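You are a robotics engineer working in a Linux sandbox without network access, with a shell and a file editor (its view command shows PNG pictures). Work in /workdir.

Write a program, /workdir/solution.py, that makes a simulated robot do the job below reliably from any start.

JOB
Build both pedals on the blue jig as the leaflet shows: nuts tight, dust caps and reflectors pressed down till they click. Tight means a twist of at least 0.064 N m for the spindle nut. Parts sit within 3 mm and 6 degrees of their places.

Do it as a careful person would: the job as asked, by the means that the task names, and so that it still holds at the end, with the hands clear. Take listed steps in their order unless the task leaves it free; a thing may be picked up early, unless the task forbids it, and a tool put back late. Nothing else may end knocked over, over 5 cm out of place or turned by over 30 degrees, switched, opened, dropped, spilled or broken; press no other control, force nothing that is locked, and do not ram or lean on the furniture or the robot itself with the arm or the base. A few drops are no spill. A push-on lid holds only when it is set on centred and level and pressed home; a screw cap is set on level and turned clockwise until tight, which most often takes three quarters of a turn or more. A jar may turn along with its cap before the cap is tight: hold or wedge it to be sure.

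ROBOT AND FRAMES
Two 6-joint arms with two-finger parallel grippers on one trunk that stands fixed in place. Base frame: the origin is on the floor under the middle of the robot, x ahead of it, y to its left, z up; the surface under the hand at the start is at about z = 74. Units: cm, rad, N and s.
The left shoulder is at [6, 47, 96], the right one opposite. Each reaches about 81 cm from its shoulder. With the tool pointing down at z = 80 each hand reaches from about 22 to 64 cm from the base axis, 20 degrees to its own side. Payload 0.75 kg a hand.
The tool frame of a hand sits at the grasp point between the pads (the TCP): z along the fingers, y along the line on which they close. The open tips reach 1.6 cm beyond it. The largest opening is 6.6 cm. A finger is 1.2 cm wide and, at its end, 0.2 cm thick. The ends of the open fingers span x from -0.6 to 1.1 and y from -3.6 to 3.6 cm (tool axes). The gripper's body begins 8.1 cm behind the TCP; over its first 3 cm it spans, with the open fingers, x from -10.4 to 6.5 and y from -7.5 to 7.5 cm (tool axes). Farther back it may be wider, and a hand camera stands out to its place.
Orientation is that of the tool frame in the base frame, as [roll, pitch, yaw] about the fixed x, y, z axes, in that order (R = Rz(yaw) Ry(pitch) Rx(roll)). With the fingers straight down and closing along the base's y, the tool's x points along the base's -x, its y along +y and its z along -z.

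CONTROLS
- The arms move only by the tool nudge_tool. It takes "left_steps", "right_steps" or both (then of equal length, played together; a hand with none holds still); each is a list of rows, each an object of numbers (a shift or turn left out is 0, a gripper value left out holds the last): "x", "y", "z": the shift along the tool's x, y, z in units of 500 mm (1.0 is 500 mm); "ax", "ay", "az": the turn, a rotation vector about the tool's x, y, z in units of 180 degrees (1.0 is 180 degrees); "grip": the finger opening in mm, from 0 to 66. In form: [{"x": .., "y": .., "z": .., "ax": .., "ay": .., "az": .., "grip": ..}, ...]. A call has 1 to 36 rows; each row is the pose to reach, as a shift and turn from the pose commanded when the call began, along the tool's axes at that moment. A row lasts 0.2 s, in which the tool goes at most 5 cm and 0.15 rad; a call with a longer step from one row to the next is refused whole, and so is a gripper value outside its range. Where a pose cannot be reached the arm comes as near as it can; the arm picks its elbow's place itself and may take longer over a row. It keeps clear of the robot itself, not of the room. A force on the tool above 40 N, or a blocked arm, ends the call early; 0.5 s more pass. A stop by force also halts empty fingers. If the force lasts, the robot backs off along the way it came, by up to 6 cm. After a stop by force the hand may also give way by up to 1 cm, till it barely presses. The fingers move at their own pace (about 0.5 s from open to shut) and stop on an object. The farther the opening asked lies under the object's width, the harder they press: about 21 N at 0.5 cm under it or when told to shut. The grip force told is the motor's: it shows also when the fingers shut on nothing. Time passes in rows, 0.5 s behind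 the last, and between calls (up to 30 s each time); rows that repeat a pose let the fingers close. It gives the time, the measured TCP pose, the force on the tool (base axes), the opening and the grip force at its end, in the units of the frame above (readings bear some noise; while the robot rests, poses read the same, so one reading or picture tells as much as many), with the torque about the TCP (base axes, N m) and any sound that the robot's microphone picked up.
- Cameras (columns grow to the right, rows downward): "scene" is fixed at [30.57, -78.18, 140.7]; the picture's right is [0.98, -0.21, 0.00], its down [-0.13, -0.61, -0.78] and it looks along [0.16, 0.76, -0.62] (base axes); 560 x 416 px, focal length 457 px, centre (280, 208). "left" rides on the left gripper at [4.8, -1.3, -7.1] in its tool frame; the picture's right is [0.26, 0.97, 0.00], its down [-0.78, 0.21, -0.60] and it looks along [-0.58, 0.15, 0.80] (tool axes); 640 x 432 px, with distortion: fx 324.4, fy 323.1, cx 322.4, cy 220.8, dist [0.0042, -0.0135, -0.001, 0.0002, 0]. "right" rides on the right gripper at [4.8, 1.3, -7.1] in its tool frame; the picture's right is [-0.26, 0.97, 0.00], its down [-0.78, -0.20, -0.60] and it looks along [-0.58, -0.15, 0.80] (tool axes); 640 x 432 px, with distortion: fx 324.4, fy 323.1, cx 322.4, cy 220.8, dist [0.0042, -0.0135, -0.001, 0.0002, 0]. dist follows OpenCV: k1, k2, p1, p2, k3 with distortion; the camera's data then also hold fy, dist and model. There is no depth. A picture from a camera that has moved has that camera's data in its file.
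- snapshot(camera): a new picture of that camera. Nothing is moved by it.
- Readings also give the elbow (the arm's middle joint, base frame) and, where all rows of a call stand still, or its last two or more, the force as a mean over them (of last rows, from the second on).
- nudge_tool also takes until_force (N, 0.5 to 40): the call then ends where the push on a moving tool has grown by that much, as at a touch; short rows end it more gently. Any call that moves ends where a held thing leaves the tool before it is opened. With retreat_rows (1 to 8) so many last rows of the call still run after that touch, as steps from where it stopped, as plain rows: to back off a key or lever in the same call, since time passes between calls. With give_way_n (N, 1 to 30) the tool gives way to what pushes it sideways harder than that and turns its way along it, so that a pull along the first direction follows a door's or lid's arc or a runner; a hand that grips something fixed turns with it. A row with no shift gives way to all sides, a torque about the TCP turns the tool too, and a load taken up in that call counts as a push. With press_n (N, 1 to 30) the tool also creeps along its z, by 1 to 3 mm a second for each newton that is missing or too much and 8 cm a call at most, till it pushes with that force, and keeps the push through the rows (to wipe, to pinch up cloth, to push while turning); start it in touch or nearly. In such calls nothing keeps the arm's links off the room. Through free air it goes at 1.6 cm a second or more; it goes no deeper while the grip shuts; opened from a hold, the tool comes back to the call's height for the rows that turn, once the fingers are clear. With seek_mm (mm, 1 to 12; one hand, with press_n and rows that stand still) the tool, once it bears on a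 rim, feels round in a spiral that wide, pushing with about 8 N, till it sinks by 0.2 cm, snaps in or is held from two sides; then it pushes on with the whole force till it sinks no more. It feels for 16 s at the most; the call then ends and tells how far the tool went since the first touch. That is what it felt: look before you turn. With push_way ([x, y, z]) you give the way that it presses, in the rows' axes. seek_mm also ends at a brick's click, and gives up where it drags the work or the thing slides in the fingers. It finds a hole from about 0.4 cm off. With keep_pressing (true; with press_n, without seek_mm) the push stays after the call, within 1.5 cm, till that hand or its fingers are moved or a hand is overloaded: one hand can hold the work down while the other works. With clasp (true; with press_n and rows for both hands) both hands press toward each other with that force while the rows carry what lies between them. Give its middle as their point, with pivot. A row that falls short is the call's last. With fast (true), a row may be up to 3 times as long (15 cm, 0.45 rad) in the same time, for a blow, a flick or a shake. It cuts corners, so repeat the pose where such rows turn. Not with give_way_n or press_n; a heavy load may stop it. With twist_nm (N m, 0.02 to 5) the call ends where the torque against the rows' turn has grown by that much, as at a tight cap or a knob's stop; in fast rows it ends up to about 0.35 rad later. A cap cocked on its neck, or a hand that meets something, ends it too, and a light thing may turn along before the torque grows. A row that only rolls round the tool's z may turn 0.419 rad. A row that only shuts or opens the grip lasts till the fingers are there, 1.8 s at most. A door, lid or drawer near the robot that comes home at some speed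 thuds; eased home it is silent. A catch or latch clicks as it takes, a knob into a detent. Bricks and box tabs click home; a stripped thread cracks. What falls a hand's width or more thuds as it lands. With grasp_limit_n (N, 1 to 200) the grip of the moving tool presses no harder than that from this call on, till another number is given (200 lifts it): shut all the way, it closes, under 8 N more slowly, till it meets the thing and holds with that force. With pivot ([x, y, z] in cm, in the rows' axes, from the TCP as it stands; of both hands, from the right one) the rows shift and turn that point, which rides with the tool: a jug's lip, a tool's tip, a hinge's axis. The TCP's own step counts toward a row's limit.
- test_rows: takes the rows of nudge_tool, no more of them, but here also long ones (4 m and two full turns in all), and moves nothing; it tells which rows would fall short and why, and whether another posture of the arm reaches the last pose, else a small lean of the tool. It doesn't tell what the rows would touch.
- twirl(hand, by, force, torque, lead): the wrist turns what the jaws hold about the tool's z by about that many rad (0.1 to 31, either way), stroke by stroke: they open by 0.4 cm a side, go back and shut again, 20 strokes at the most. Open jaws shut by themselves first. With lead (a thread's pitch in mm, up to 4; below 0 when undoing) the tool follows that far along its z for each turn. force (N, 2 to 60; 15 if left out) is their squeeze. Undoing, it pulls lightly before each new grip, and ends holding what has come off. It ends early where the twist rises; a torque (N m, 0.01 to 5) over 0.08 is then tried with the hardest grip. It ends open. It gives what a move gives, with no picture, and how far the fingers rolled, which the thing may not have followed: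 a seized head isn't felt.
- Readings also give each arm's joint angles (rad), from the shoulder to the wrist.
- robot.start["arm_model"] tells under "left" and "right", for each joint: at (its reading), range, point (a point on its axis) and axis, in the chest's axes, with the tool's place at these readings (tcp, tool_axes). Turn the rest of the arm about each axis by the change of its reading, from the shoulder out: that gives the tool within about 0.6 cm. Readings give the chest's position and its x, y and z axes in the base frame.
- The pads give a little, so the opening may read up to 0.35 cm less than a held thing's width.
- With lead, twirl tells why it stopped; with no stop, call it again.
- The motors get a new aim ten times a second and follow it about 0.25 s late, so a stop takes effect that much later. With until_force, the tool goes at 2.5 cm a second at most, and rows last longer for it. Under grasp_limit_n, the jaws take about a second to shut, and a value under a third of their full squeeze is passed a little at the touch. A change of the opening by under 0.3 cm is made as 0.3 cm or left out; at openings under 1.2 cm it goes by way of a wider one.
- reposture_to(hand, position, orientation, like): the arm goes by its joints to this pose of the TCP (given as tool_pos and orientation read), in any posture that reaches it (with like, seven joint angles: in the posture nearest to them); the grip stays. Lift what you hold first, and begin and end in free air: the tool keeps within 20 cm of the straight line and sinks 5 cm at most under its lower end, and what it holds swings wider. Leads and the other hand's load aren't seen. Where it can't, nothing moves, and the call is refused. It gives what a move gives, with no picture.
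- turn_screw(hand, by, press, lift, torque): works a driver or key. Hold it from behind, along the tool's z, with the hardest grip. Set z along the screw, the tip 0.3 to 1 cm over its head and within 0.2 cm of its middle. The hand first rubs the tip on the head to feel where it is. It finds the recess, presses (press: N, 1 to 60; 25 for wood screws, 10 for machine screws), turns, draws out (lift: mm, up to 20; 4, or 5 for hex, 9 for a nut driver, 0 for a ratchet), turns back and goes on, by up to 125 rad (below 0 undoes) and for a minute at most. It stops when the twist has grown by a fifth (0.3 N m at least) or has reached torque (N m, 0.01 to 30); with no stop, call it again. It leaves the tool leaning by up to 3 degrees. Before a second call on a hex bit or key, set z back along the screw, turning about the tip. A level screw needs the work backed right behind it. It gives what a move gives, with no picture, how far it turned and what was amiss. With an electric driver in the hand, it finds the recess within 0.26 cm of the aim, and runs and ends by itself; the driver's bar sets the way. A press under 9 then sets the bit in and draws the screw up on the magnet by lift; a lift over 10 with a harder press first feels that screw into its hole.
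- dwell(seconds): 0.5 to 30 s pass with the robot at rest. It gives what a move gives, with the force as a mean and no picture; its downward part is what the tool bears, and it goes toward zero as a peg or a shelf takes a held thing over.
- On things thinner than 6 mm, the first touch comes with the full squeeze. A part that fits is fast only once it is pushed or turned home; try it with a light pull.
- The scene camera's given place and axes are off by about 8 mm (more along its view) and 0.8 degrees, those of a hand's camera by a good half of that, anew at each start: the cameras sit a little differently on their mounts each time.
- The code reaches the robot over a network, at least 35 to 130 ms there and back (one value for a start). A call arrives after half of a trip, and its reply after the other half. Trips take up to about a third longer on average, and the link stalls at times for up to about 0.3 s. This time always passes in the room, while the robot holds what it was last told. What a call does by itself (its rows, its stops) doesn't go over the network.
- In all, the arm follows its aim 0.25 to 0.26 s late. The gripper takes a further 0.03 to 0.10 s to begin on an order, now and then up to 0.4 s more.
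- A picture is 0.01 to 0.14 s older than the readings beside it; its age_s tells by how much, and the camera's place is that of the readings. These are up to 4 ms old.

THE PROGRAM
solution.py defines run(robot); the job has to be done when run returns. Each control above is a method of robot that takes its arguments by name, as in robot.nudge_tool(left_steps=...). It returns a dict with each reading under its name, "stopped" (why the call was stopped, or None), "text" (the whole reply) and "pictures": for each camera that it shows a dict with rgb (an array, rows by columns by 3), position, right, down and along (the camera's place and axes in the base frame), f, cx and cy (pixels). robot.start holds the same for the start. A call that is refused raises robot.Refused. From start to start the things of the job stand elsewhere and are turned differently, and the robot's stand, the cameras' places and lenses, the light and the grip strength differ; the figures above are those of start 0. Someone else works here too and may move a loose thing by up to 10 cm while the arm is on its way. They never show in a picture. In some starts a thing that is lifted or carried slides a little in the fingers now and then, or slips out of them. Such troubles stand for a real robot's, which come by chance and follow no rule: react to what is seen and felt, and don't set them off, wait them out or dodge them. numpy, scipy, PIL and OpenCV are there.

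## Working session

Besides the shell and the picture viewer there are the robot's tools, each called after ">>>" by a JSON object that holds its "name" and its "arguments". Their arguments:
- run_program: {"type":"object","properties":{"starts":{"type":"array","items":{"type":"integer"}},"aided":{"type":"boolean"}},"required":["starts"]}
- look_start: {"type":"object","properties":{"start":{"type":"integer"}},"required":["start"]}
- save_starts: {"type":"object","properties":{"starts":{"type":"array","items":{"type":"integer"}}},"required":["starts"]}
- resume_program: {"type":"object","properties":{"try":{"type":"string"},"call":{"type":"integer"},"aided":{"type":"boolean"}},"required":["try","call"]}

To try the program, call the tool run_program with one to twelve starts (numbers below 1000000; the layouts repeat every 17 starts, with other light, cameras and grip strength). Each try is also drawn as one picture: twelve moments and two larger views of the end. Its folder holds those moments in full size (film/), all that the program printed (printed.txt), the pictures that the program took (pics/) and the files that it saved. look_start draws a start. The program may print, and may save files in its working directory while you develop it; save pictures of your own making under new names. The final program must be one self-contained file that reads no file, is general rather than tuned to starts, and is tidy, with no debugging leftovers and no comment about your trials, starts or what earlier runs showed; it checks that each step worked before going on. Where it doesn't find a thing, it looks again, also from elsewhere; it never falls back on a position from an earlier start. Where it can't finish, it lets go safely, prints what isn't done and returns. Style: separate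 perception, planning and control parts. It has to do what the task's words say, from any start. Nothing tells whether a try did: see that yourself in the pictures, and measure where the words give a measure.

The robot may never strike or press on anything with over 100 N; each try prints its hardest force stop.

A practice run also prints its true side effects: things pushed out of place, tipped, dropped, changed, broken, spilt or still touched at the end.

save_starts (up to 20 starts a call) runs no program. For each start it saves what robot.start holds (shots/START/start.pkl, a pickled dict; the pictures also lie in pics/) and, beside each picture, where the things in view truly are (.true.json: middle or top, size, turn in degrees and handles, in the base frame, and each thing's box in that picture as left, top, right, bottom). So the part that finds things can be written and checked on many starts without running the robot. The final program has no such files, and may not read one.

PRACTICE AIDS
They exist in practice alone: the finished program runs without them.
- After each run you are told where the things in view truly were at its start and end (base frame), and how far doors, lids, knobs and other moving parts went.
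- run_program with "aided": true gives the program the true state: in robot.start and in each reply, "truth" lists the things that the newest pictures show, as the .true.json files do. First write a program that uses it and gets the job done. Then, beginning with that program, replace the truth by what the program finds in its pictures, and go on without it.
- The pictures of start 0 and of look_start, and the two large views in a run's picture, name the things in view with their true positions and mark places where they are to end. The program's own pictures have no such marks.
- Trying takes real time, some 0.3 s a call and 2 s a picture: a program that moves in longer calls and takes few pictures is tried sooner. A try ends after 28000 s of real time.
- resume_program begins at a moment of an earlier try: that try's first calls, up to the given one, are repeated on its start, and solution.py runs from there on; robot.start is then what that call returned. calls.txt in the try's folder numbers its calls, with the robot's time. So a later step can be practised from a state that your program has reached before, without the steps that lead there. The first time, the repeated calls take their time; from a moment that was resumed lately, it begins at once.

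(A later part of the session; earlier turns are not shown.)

View /workdir/tmp/a.png

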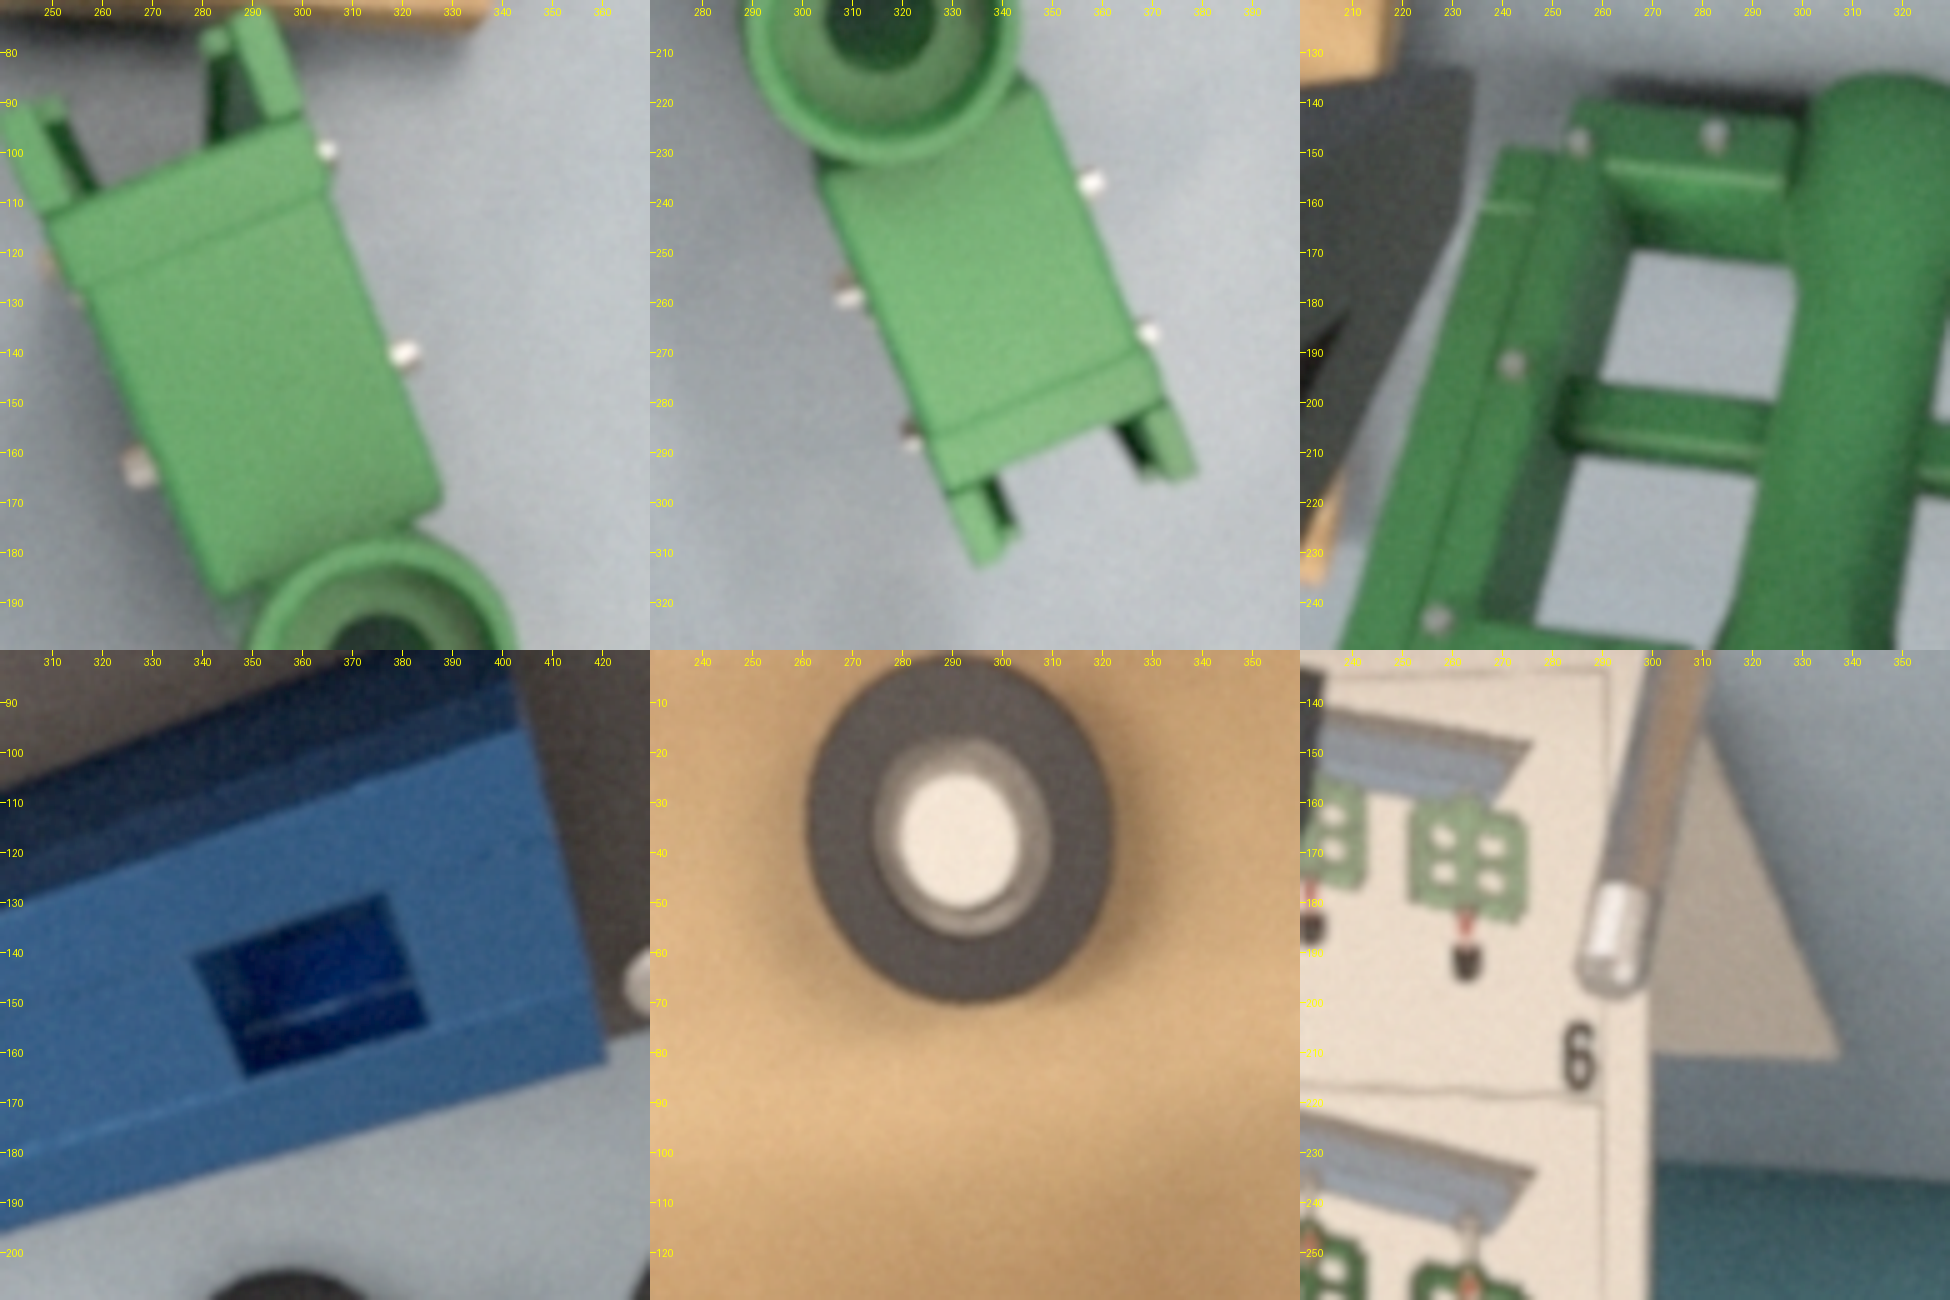

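```bash
cd /workdir; ls; ls dev runs; cat dev/base0.py
```

```text
dev
pics
runs
shots
solution.py
start0
tmp
dev:
an1.py
an2.py
an3.py
an4.py
an5.py
an6.py
an7.py
base0.py
jigpos.py
sheet.py
x2.py
x3.py
x4.py
x5.py
x6.py
zoom.py

runs:
002_start5
003_start7
004_start7
005_start7
006_start7
007_start7
008_start7
import math, pickle, time, os, sys
import numpy as np
import cv2
from scipy.spatial.transform import Rotation as Rot

def rz(a): return Rot.from_euler('z', a).as_matrix()
def ry(a): return Rot.from_euler('y', a).as_matrix()
def rx(a): return Rot.from_euler('x', a).as_matrix()
D = math.radians
def tool_R(az, tilt, roll=0.0): return rz(az) @ ry(math.pi - tilt) @ rz(roll)
class Kin:
    def __init__(s, side):
        s.s = 1.0 if side == 'right' else -1.0
        s.sh = np.array([6.0, -47.0 * s.s, 96.0])
        s.lo = np.array([-3.054, -1.815, 0.26, -3.054, -1.83, -3.054]); s.hi = np.array([3.054, 1.22, 3.1, 3.054, 2.199, 3.054])
    def fk(s, q):
        A = rz(s.s * q[0]); B = A @ ry(q[1] + q[2])
        w = s.sh + A @ ry(q[1]) @ [5.955, 0, 30] + B @ [0, 0, 30]
        R = B @ rz(s.s * q[3]) @ ry(q[4]) @ rz(s.s * q[5])
        return w + 19.973 * R[:, 2], R
    def ik(s, p, R, flip=False):
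        w = p - 19.973 * R[:, 2] - s.sh
        az = math.atan2(w[1], w[0]); r = math.hypot(w[0], w[1]); d = np.linalg.norm(w)
        L1 = math.hypot(5.955, 30); o = math.atan2(5.955, 30)
        c = (d * d - L1 * L1 - 900) / (2 * L1 * 30)
        if abs(c) > 1: return None
        e = math.acos(c)
        a1 = math.atan2(r, w[2]) - math.atan2(30 * math.sin(e), L1 + 30 * math.cos(e))
        M = (rz(az) @ ry(a1 + e)).T @ R
        b = math.acos(np.clip(M[2, 2], -1, 1)); a = math.atan2(M[1, 2], M[0, 2]); g = math.atan2(M[2, 1], -M[2, 0])
        return np.array([s.s * az, a1 - o, e + o, s.s * a, b, s.s * g])
    def ok(s, p, R):
        q = s.ik(np.array(p, float), R)
        return q is not None and bool(np.all(q > s.lo) and np.all(q < s.hi))
    def az(s, p): return math.atan2(p[1] - s.sh[1], p[0] - s.sh[0])
LOG = []
class Arm:
    def __init__(s, robot, side):
        s.robot, s.side = robot, side
        s.k = Kin(side)
        s.take(robot.start)
        s.cp, s.cR = s.p.copy(), s.R.copy()
    def take(s, r):
        s.r = r
        s.p = np.array(r[s.side + '_tool_pos'], float)
        s.R = Rot.from_euler('xyz', r[s.side + '_orientation']).as_matrix()
        s.f = np.array(r[s.side + '_ft_force'])
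        s.gap = r[s.side + '_finger_gap']
        s.q = np.delete(np.array(r[s.side + '_joint angles']), 2)
        LOG.append(dict(r, side=s.side, cp=getattr(s, 'cp', None), cR=getattr(s, 'cR', None)))
    def row(s, p, R, grip=None):
        d = s.cR.T @ (p - s.cp) / 50.0
        a = Rot.from_matrix(s.cR.T @ R).as_rotvec() / math.pi
        r = dict(x=d[0], y=d[1], z=d[2], ax=a[0], ay=a[1], az=a[2])
        r = {k: float(v) for k, v in r.items()}
        if grip is not None: r['grip'] = float(grip)
        return r
    def report(s):
        r = s.r
        extra = {k: v for k, v in r.items() if not k.startswith(('left_', 'right_', 'chest', 'left joints', 'right joints')) and k not in ('text', 'truth', 'pictures', 'clock', 'stopped')}
        print(s.side, 'cmd', s.cp.round(2), 'err', (s.p - s.cp).round(2), 'rot', np.degrees(Rot.from_matrix(s.R @ s.cR.T).as_rotvec()).round(2), 'f', s.f, 'gap', s.gap, r[s.side + '_gripper_force'], 't', r['clock'], r['stopped'], extra or '')
    def posture(s, p, R):
        p = np.array(p, float)
        q = s.k.ik(p, R)
        r = s.robot.reposture_to(hand=s.side, position=[float(v) for v in p], orientation=[float(v) for v in Rot.from_matrix(R).as_euler('xyz')], like=[float(v) for v in np.insert(q, 2, 0.0)])
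        s.cp, s.cR = p, R
        s.take(r); s.report()
    def go(s, p, R=None, grip=None, step=3.0, hold=0, **kw):
        p = np.array(p, float); R = s.cR if R is None else R
        rv = Rot.from_matrix(s.cR.T @ R).as_rotvec()
        n = int(max(1, math.ceil(np.linalg.norm(p - s.cp) / step), math.ceil(np.linalg.norm(rv) / 0.13)))
        poses = [(s.cp + (p - s.cp) * k / n, s.cR @ Rot.from_rotvec(rv * k / n).as_matrix()) for k in range(1, n + 1)]
        if not all(s.k.ok(*x) for x in poses):
            print('UNREACHABLE', p); return None
        return s.play(poses + [poses[-1]] * hold, grip, **kw)
    def play(s, poses, grip=None, **kw):
        r = s.robot.nudge_tool(**{s.side + '_steps': [s.row(p, R, grip) for p, R in poses]}, **kw)
        s.cp, s.cR = poses[-1]
        s.take(r); s.report()
        return r
    def at(s, p, tilt, daz=0, roll=0, **kw):
        return s.go(p, tool_R(s.k.az(p) + D(daz), D(tilt), D(roll)), **kw)
    def snap(s):
        r = s.robot.snapshot(camera=s.side)
        LOG.append(dict(r, side=s.side, p=s.p, R=s.R, q=s.q, gap=s.gap))
        return r
```

View /workdir/start0/pics/000_scene.png

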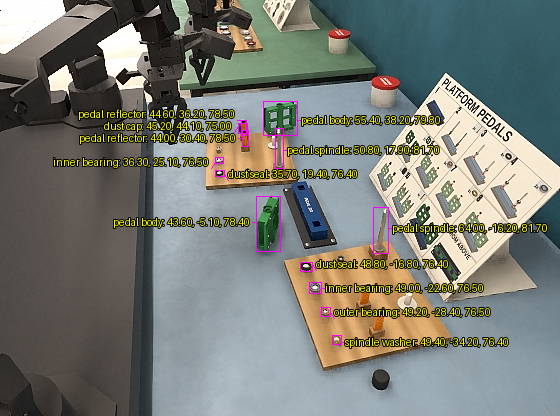

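```bash
cd /workdir; ls runs/004_start7/pics | head -100 | tr '\n' ' '; cat dev/sheet.py; cat dev/zoom.py; cat dev/an7.py; cat shots/7/pics/*scene.true.json | head -c 3000
```

```text
000_left.json 000_left.png 000_right.json 000_right.png 000_scene.json 000_scene.png 005_left.json 005_left.png 007_left.json 007_left.png 009_left.json 009_left.png 011_left.json 011_left.png 015_left.json 015_left.png 017_left.json 017_left.png 021_left.json 021_left.png 023_left.json 023_left.png 025_left.json 025_left.png 028_left.json 028_left.png 031_left.json 031_left.png 034_left.json 034_left.png 037_left.json 037_left.png 041_left.json 041_left.png 043_left.json 043_left.png 047_left.json 047_left.png 050_left.json 050_left.png 053_left.json 053_left.png 056_left.json 056_left.png 059_left.json 059_left.png 061_left.json 061_left.png 063_left.json 063_left.png 066_left.json 066_left.png import sys, glob
from PIL import Image, ImageDraw
# usage: sheet.py out cols scale rot files...
out, cols, scale, rot = sys.argv[1], int(sys.argv[2]), float(sys.argv[3]), int(sys.argv[4])
fs = sys.argv[5:]
ims = []
for f in fs:
    im = Image.open(f).convert('RGB').rotate(rot)
    im = im.resize((int(im.width*scale), int(im.height*scale)), Image.LANCZOS)
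    ImageDraw.Draw(im).text((3, 3), f.split('/')[-1], fill=(255, 255, 0))
    ims.append(im)
w, h = max(i.width for i in ims), max(i.height for i in ims)
W = Image.new('RGB', (w*cols, h*((len(ims)+cols-1)//cols)))
for j, im in enumerate(ims): W.paste(im, ((j%cols)*w, (j//cols)*h))
W.save(out)
import sys
from PIL import Image, ImageDraw
# zoom.py out scale cols file:x0,y0,w,h ...   (raw picture coordinates, with ticks)
out, sc, cols = sys.argv[1], int(sys.argv[2]), int(sys.argv[3]); ims=[]
for a in sys.argv[4:]:
    f,b=a.split(':'); x,y,w,h=map(int,b.split(','))
    im=Image.open(f).convert('RGB').crop((x,y,x+w,y+h)).resize((w*sc,h*sc),Image.BICUBIC)
    im=im.point(lambda v:int(255*(v/255)**0.7))
    d=ImageDraw.Draw(im); st=10 if sc>=4 else 20
    for u in range((x//st+1)*st,x+w,st): d.line([((u-x+.5)*sc,0),((u-x+.5)*sc,5)],fill='yellow'); d.text(((u-x)*sc-6,6),str(u),fill='yellow')
    for v in range((y//st+1)*st,y+h,st): d.line([(0,(v-y+.5)*sc),(5,(v-y+.5)*sc)],fill='yellow'); d.text((6,(v-y)*sc-3),str(v),fill='yellow')
    ims.append(im)
w,h=max(i.width for i in ims),max(i.height for i in ims)
W=Image.new('RGB',(w*cols,h*((len(ims)+cols-1)//cols)))
for j,im in enumerate(ims): W.paste(im,((j%cols)*w,(j//cols)*h))
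W.save(out)
import json,numpy as np
np.set_printoptions(suppress=True,precision=3)
A=[];B=[]
for i in range(17):
    T=json.load(open(f'shots/{i}/pics/000_scene.true.json'))['things']
    for idx,out in (([1,2,4,5,12,14,15,0],A),([7,8,10,11,6],B)):
        P=np.array([T[k]['centre'][:2] for k in idx]); a=np.radians(T[idx[0]]['yaw']+90)
        R=np.array([[np.cos(a),-np.sin(a)],[np.sin(a),np.cos(a)]])
        out.append((P-P[:4].mean(0))@R)
        print(i,P[0],T[idx[0]]['yaw']+90,end=' | ')
    print()
print(np.mean(A,0).T,np.std(A,0).max(),np.mean(B,0).T,np.std(B,0).max())
{"time_s": 0.0, "things": [{"name": "pedal spindle", "centre": [63.8, 16.9, 81.7], "size": [2.1, 2.1, 12.6], "yaw": -97.0, "tilt": 0, "foot_top_z": [75.4, 88.0], "box": [239, 117, 250, 147]}, {"name": "dust seal", "centre": [48.7, 18.7, 76.4], "size": [2.2, 2.1, 0.3], "yaw": -97.0, "tilt": 0, "foot_top_z": [76.3, 76.6], "box": [188, 189, 199, 200]}, {"name": "inner bearing", "centre": [49.4, 24.5, 76.5], "size": [2.1, 2.0, 0.5], "yaw": -97.0, "tilt": 0, "foot_top_z": [76.3, 76.8], "box": [168, 171, 179, 182]}, {"name": "pedal body", "centre": [50.5, 46.3, 78.4], "size": [9.5, 2.5, 8.8], "yaw": -74.0, "tilt": 0, "foot_top_z": [74.0, 82.8], "box": [63, 92, 119, 130]}, {"name": "outer bearing", "centre": [50.1, 30.3, 76.5], "size": [1.6, 1.5, 0.5], "yaw": -97.0, "tilt": 0, "foot_top_z": [76.3, 76.8]}, {"name": "spindle washer", "centre": [50.8, 36.0, 76.4], "size": [1.6, 1.6, 0.2], "yaw": -97.0, "tilt": 0, "foot_top_z": [76.3, 76.5]}, {"name": "pedal spindle", "centre": [65.9, -14.3, 81.7], "size": [2.1, 2.1, 12.6], "yaw": -91.0, "tilt": 0, "foot_top_z": [75.4, 88.0], "box": [373, 201, 390, 223]}, {"name": "dust seal", "centre": [50.7, -14.1, 76.4], "size": [2.2, 2.1, 0.3], "yaw": -91.0, "tilt": 0, "foot_top_z":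 [76.3, 76.6], "box": [329, 275, 340, 286]}, {"name": "inner bearing", "centre": [50.6, -19.9, 76.5], "size": [2.1, 2.0, 0.5], "yaw": -91.0, "tilt": 0, "foot_top_z": [76.3, 76.8], "box": [354, 293, 365, 304]}, {"name": "pedal body", "centre": [55.3, -40.2, 78.4], "size": [9.5, 2.5, 8.8], "yaw": 56.0, "tilt": 0, "foot_top_z": [74.0, 82.8], "box": [447, 312, 492, 368]}, {"name": "outer bearing", "centre": [50.5, -25.7, 76.5], "size": [1.6, 1.5, 0.5], "yaw": -91.0, "tilt": 0, "foot_top_z": [76.3, 76.8], "box": [380, 312, 389, 321]}, {"name": "spindle washer", "centre": [50.5, -31.5, 76.4], "size": [1.6, 1.6, 0.2], "yaw": -91.0, "tilt": 0, "foot_top_z": [76.3, 76.5], "box": [406, 331, 415, 339]}, {"name": "spindle nut", "centre": [55.9, 17.9, 76.6], "size": [1.3, 1.5, 0.6], "yaw": -97.0, "tilt": 0, "foot_top_z": [76.3, 76.9], "box": [215, 166, 222, 174]}, {"name": "dust cap", "centre": [40.9, 16.4, 75.0], "size": [2.6, 2.6, 2.0], "yaw": -35.0, "tilt": 0, "foot_top_z": [74.0, 76.0], "box": [173, 227, 188, 241]}, {"name": "pedal reflector", "centre": [57.3, 29.6, 78.5], "size": [0.5, 1.4, 6.2], "yaw": -97.0, "tilt": 0, "foot_top_z": [75.4, 81.6], "box": [170, 121, 180, 136]}, {"name": "pedal reflector", "centre": [58.0, 35.4, 78.5], "size": [0.5, 1.4, 6.2], "yaw": -97.0, "tilt": 0, "foot_top_z": [75.4, 81.6], "box": [150, 103, 161, 119]}]}
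```

```bash
cd /workdir; P=runs/004_start7/pics; python dev/sheet.py tmp/a.png 2 1 180 $P/007_left.png $P/009_left.png $P/015_left.png $P/017_left.png $P/021_left.png $P/025_left.png; python dev/sheet.py tmp/b.png 2 1 180 $P/031_left.png $P/037_left.png $P/041_left.png $P/043_left.png $P/047_left.png $P/053_left.png
```

```text
(no output)
```

View /workdir/tmp/a.png

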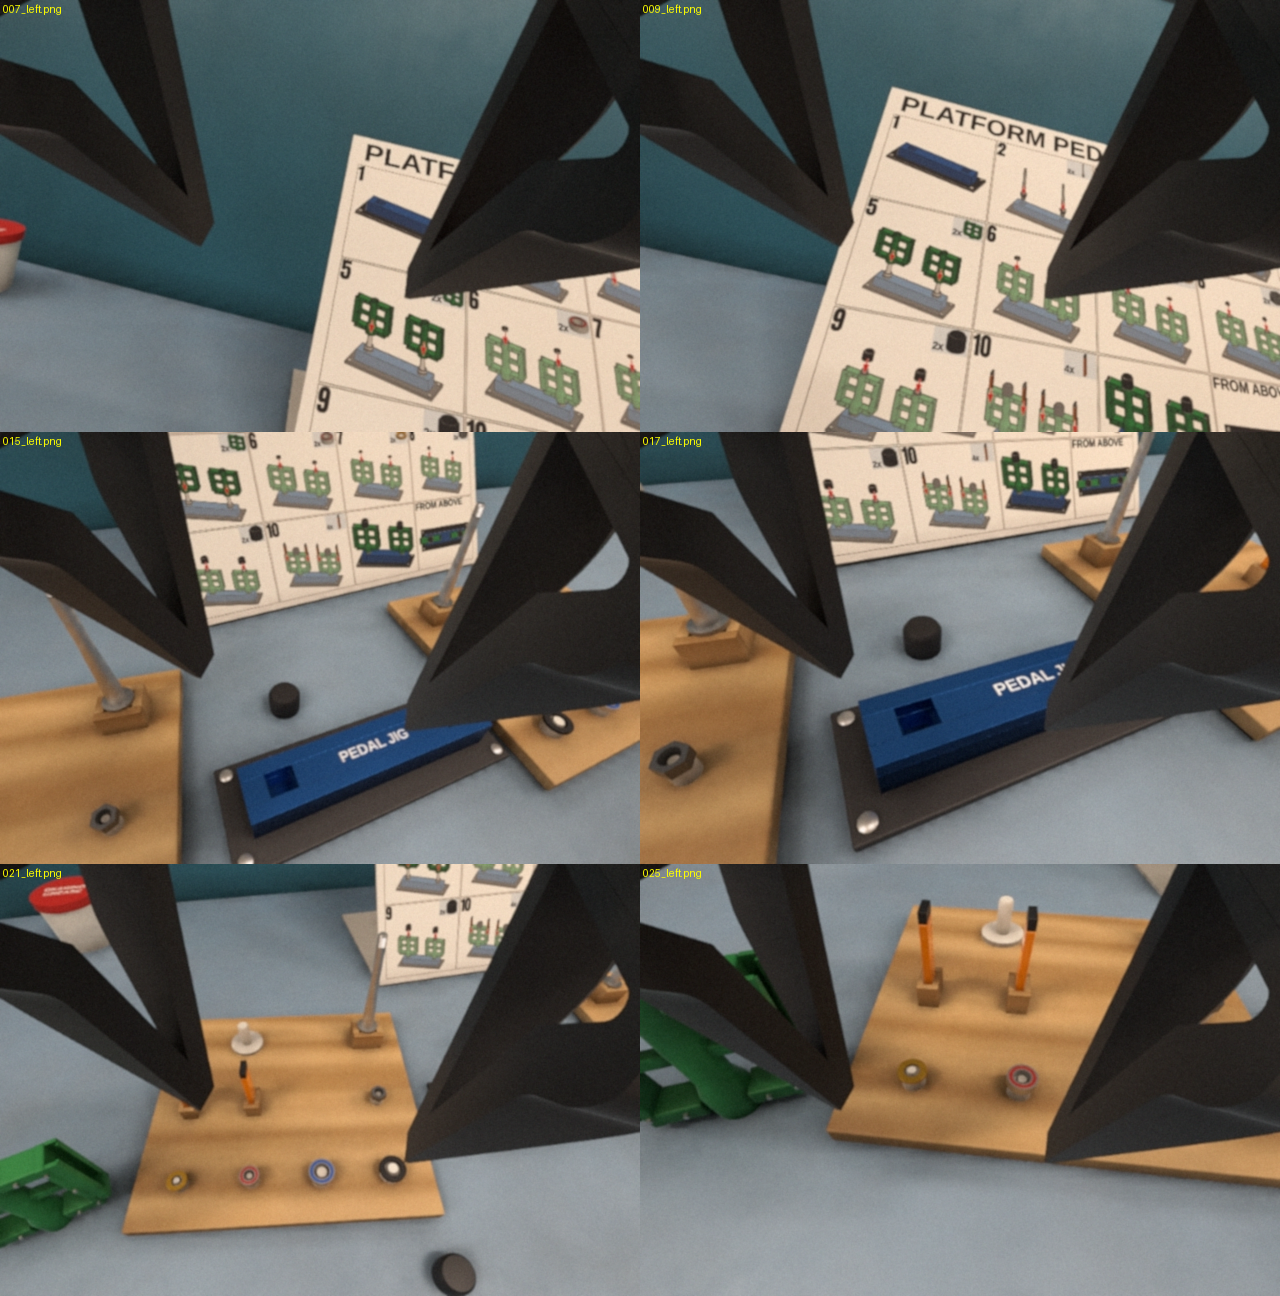

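View /workdir/tmp/b.png

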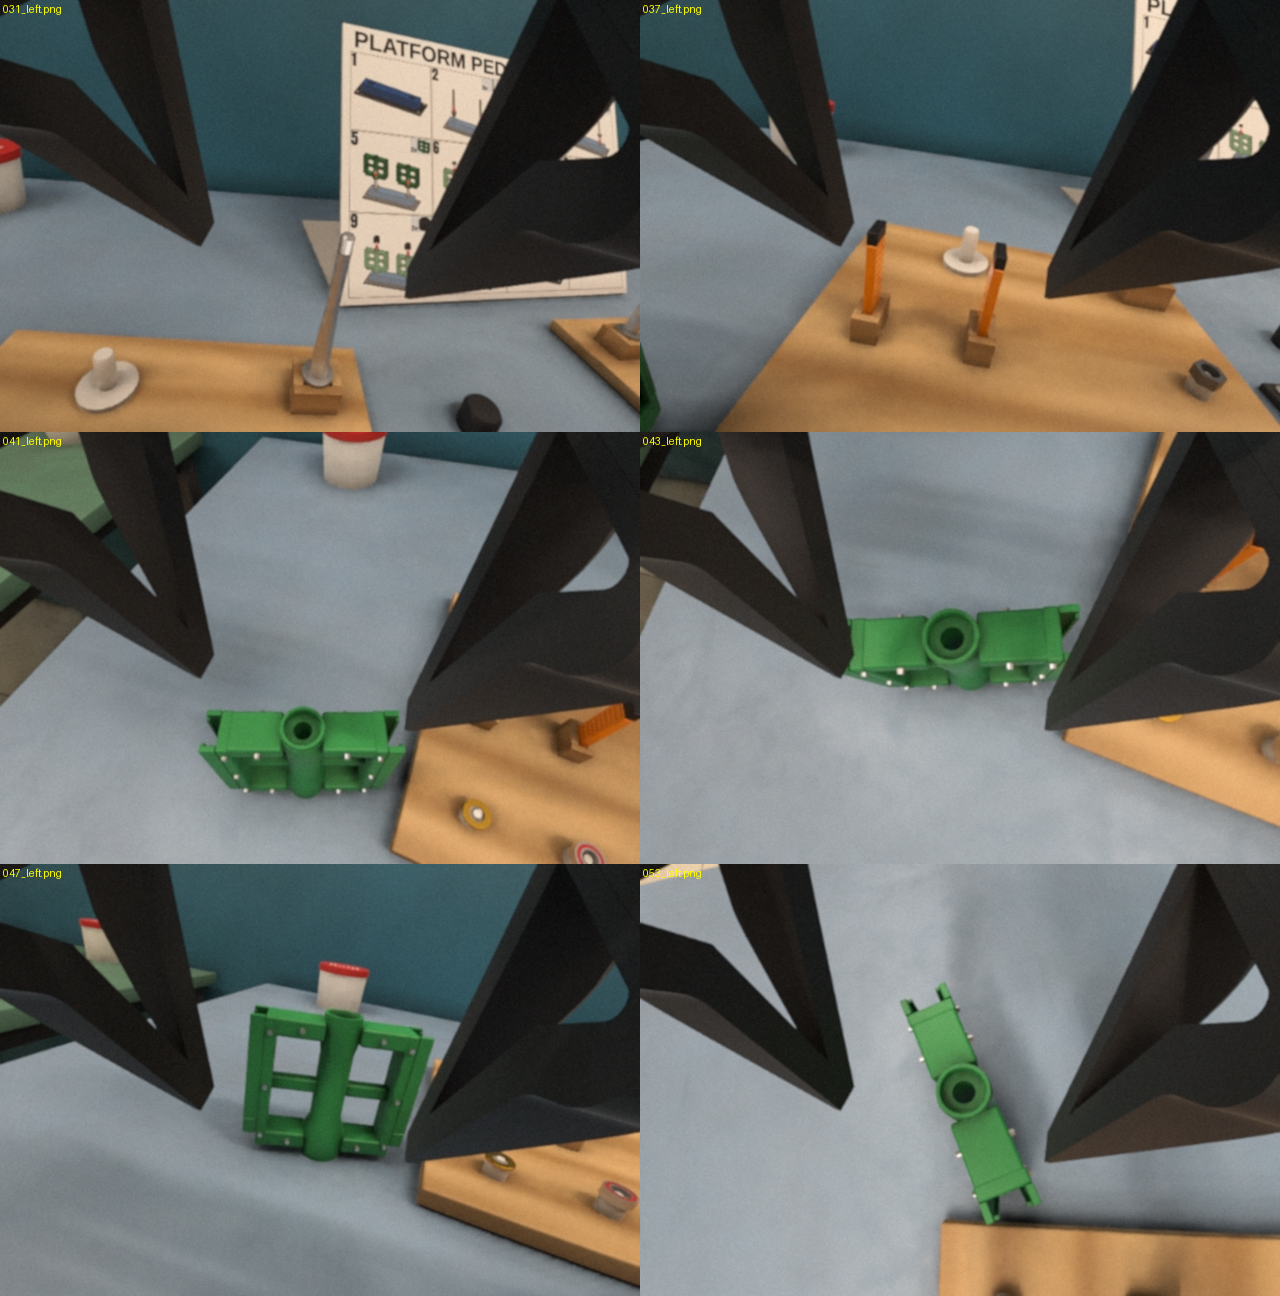

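```bash
cd /workdir; python dev/sheet.py tmp/a.png 5 0.45 0 $(for i in 0 1 2 3 4 5 6 8 9 10 11 12 13 14 15 16; do echo shots/$i/pics/000_left.png; done) $(for i in 0 1 2 3; do echo shots/$i/pics/000_right.png; done); cat > dev/an8.py <<'E'
import json,numpy as np
np.set_printoptions(suppress=True,precision=3,linewidth=200)
for side in (1,-1):
    out=[]
    for i in range(17):
        T=json.load(open(f'shots/{i}/pics/000_scene.true.json'))['things']
        def get(n):
            L=sorted([t for t in T if t['name']==n],key=lambda t:-side*t['centre'][1]); return L
        names=['dust seal','inner bearing','outer bearing','spindle washer','pedal spindle']
        P=[get(n)[0]['centre'][:2] for n in names]
        if side==1:
            P.append(get('spindle nut')[0]['centre'][:2]); r=get('pedal reflector'); P+= [r[-1]['centre'][:2], r[0]['centre'][:2]]
        P=np.array(P)*[1,side]
        d=P[3]-P[0]; a=np.arctan2(d[1],d[0])-np.pi/2
        R=np.array([[np.cos(a),-np.sin(a)],[np.sin(a),np.cos(a)]])
        Q=(P-P[:4].mean(0))@R; out.append(Q)
        print(side,i,P[0],round(np.degrees(a),1),Q[4:].round(1).tolist())
    print(np.median(out,0).T,np.mean(out,0).T,np.std(out,0).max(),sep='\n')
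E
python dev/an8.py
```

```text
1 0 [35.7 19.4] -5.6 [[15.2, -8.7], [7.2, -8.7], [7.2, 3.1], [7.2, 8.9]]
1 1 [53.5 19.2] -185.9 [[-15.7, -16.0], [-8.3, -13.1], [-3.9, -24.0], [-1.9, -29.4]]
1 2 [45.5 17.9] 6.6 [[15.2, -8.7], [7.2, -8.7], [7.2, 3.1], [7.2, 8.9]]
1 3 [53.1 17.3] 19.8 [[15.2, -8.7], [7.2, -8.7], [7.3, 3.1], [7.2, 8.9]]
1 4 [43.  26.5] -15.0 [[15.1, -8.7], [7.1, -8.6], [7.2, 3.2], [7.2, 9.0]]
1 5 [50.1 21.1] -0.3 [[15.2, -8.8], [7.2, -8.8], [7.2, 3.0], [7.2, 8.8]]
1 6 [35.2 21.7] -7.2 [[15.2, -8.6], [7.2, -8.7], [7.1, 3.1], [7.1, 8.9]]
1 7 [48.7 18.7] -6.9 [[15.2, -8.7], [7.2, -8.7], [7.2, 3.1], [7.2, 9.0]]
1 8 [35.2 10.5] 0.3 [[15.2, -8.7], [7.2, -8.7], [7.2, 3.1], [7.2, 8.9]]
1 9 [47.7 16.8] -182.7 [[-15.8, -12.8], [-8.0, -10.9], [-5.2, -22.4], [-3.9, -28.0]]
1 10 [39.3 16.9] 2.0 [[15.2, -8.7], [7.2, -8.7], [7.2, 3.1], [7.1, 8.9]]
1 11 [52.5 22.2] 4.3 [[15.2, -8.7], [7.2, -8.7], [7.2, 3.1], [7.1, 8.9]]
1 12 [51.3 23.1] -189.0 [[-15.5, -11.5], [-7.5, -10.8], [-6.5, -22.6], [-6.0, -28.4]]
1 13 [50.5 22.2] -0.7 [[15.2, -8.7], [7.2, -8.7], [7.2, 3.1], [7.2, 8.9]]
1 14 [48.8 12.8] -9.6 [[15.2, -8.6], [7.2, -8.7], [7.2, 3.1], [7.2, 8.9]]
1 15 [54.4 20.5] 25.4 [[15.2, -8.7], [7.2, -8.7], [7.2, 3.1], [7.2, 8.8]]
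1 16 [36.8 23.5] -16.4 [[15.2, -8.7], [7.2, -8.7], [7.2, 3.1], [7.2, 8.9]]
[[-0.     0.008  0.001 -0.    15.2    7.2    7.183  7.199]
 [-8.7   -2.899  2.899  8.7   -8.707 -8.715  3.083  8.884]]
[[-0.18   0.066  0.295 -0.18   9.752  4.533  5.009  5.235]
 [-8.924 -5.13  -1.344 15.398 -9.536 -9.211 -1.509  2.277]]
14.50381480296681
-1 0 [48.8 16.8] -2.0 [[15.2, -8.8]]
-1 1 [48.6 20.9] 3.3 [[15.2, -8.7]]
-1 2 [47.1 20.5] -183.7 [[-15.0, -8.9]]
-1 3 [43.6 21.1] -3.0 [[15.2, -8.6]]
-1 4 [49.  16.4] 10.6 [[15.3, -8.7]]
-1 5 [35.  14.2] 5.9 [[15.2, -8.7]]
-1 6 [37.7 21.9] -17.7 [[15.2, -8.7]]
-1 7 [50.7 14.1] 0.7 [[15.2, -8.7]]
-1 8 [40.3 24.9] 6.3 [[15.2, -8.7]]
-1 9 [46.7 19.8] 5.0 [[15.1, -8.8]]
-1 10 [47.9 29. ] -12.3 [[15.2, -8.8]]
-1 11 [45.3 13.3] 5.0 [[15.2, -8.7]]
-1 12 [46.  17.4] 12.6 [[15.3, -8.6]]
-1 13 [49.7 19.8] -1.6 [[15.2, -8.7]]
-1 14 [37.7 20.8] 1.3 [[15.2, -8.7]]
-1 15 [42.6 21.9] 1.0 [[15.2, -8.8]]
-1 16 [47.  16.1] -5.3 [[15.2, -8.7]]
[[ 0.    -0.    -0.003  0.    15.205]
 [-8.704 -2.9    2.9    8.701 -8.688]]
[[ 0.017 -0.004 -0.03   0.017 13.432]
 [-8.758 -3.625  1.479 10.903 -8.713]]
8.820620266734565
```

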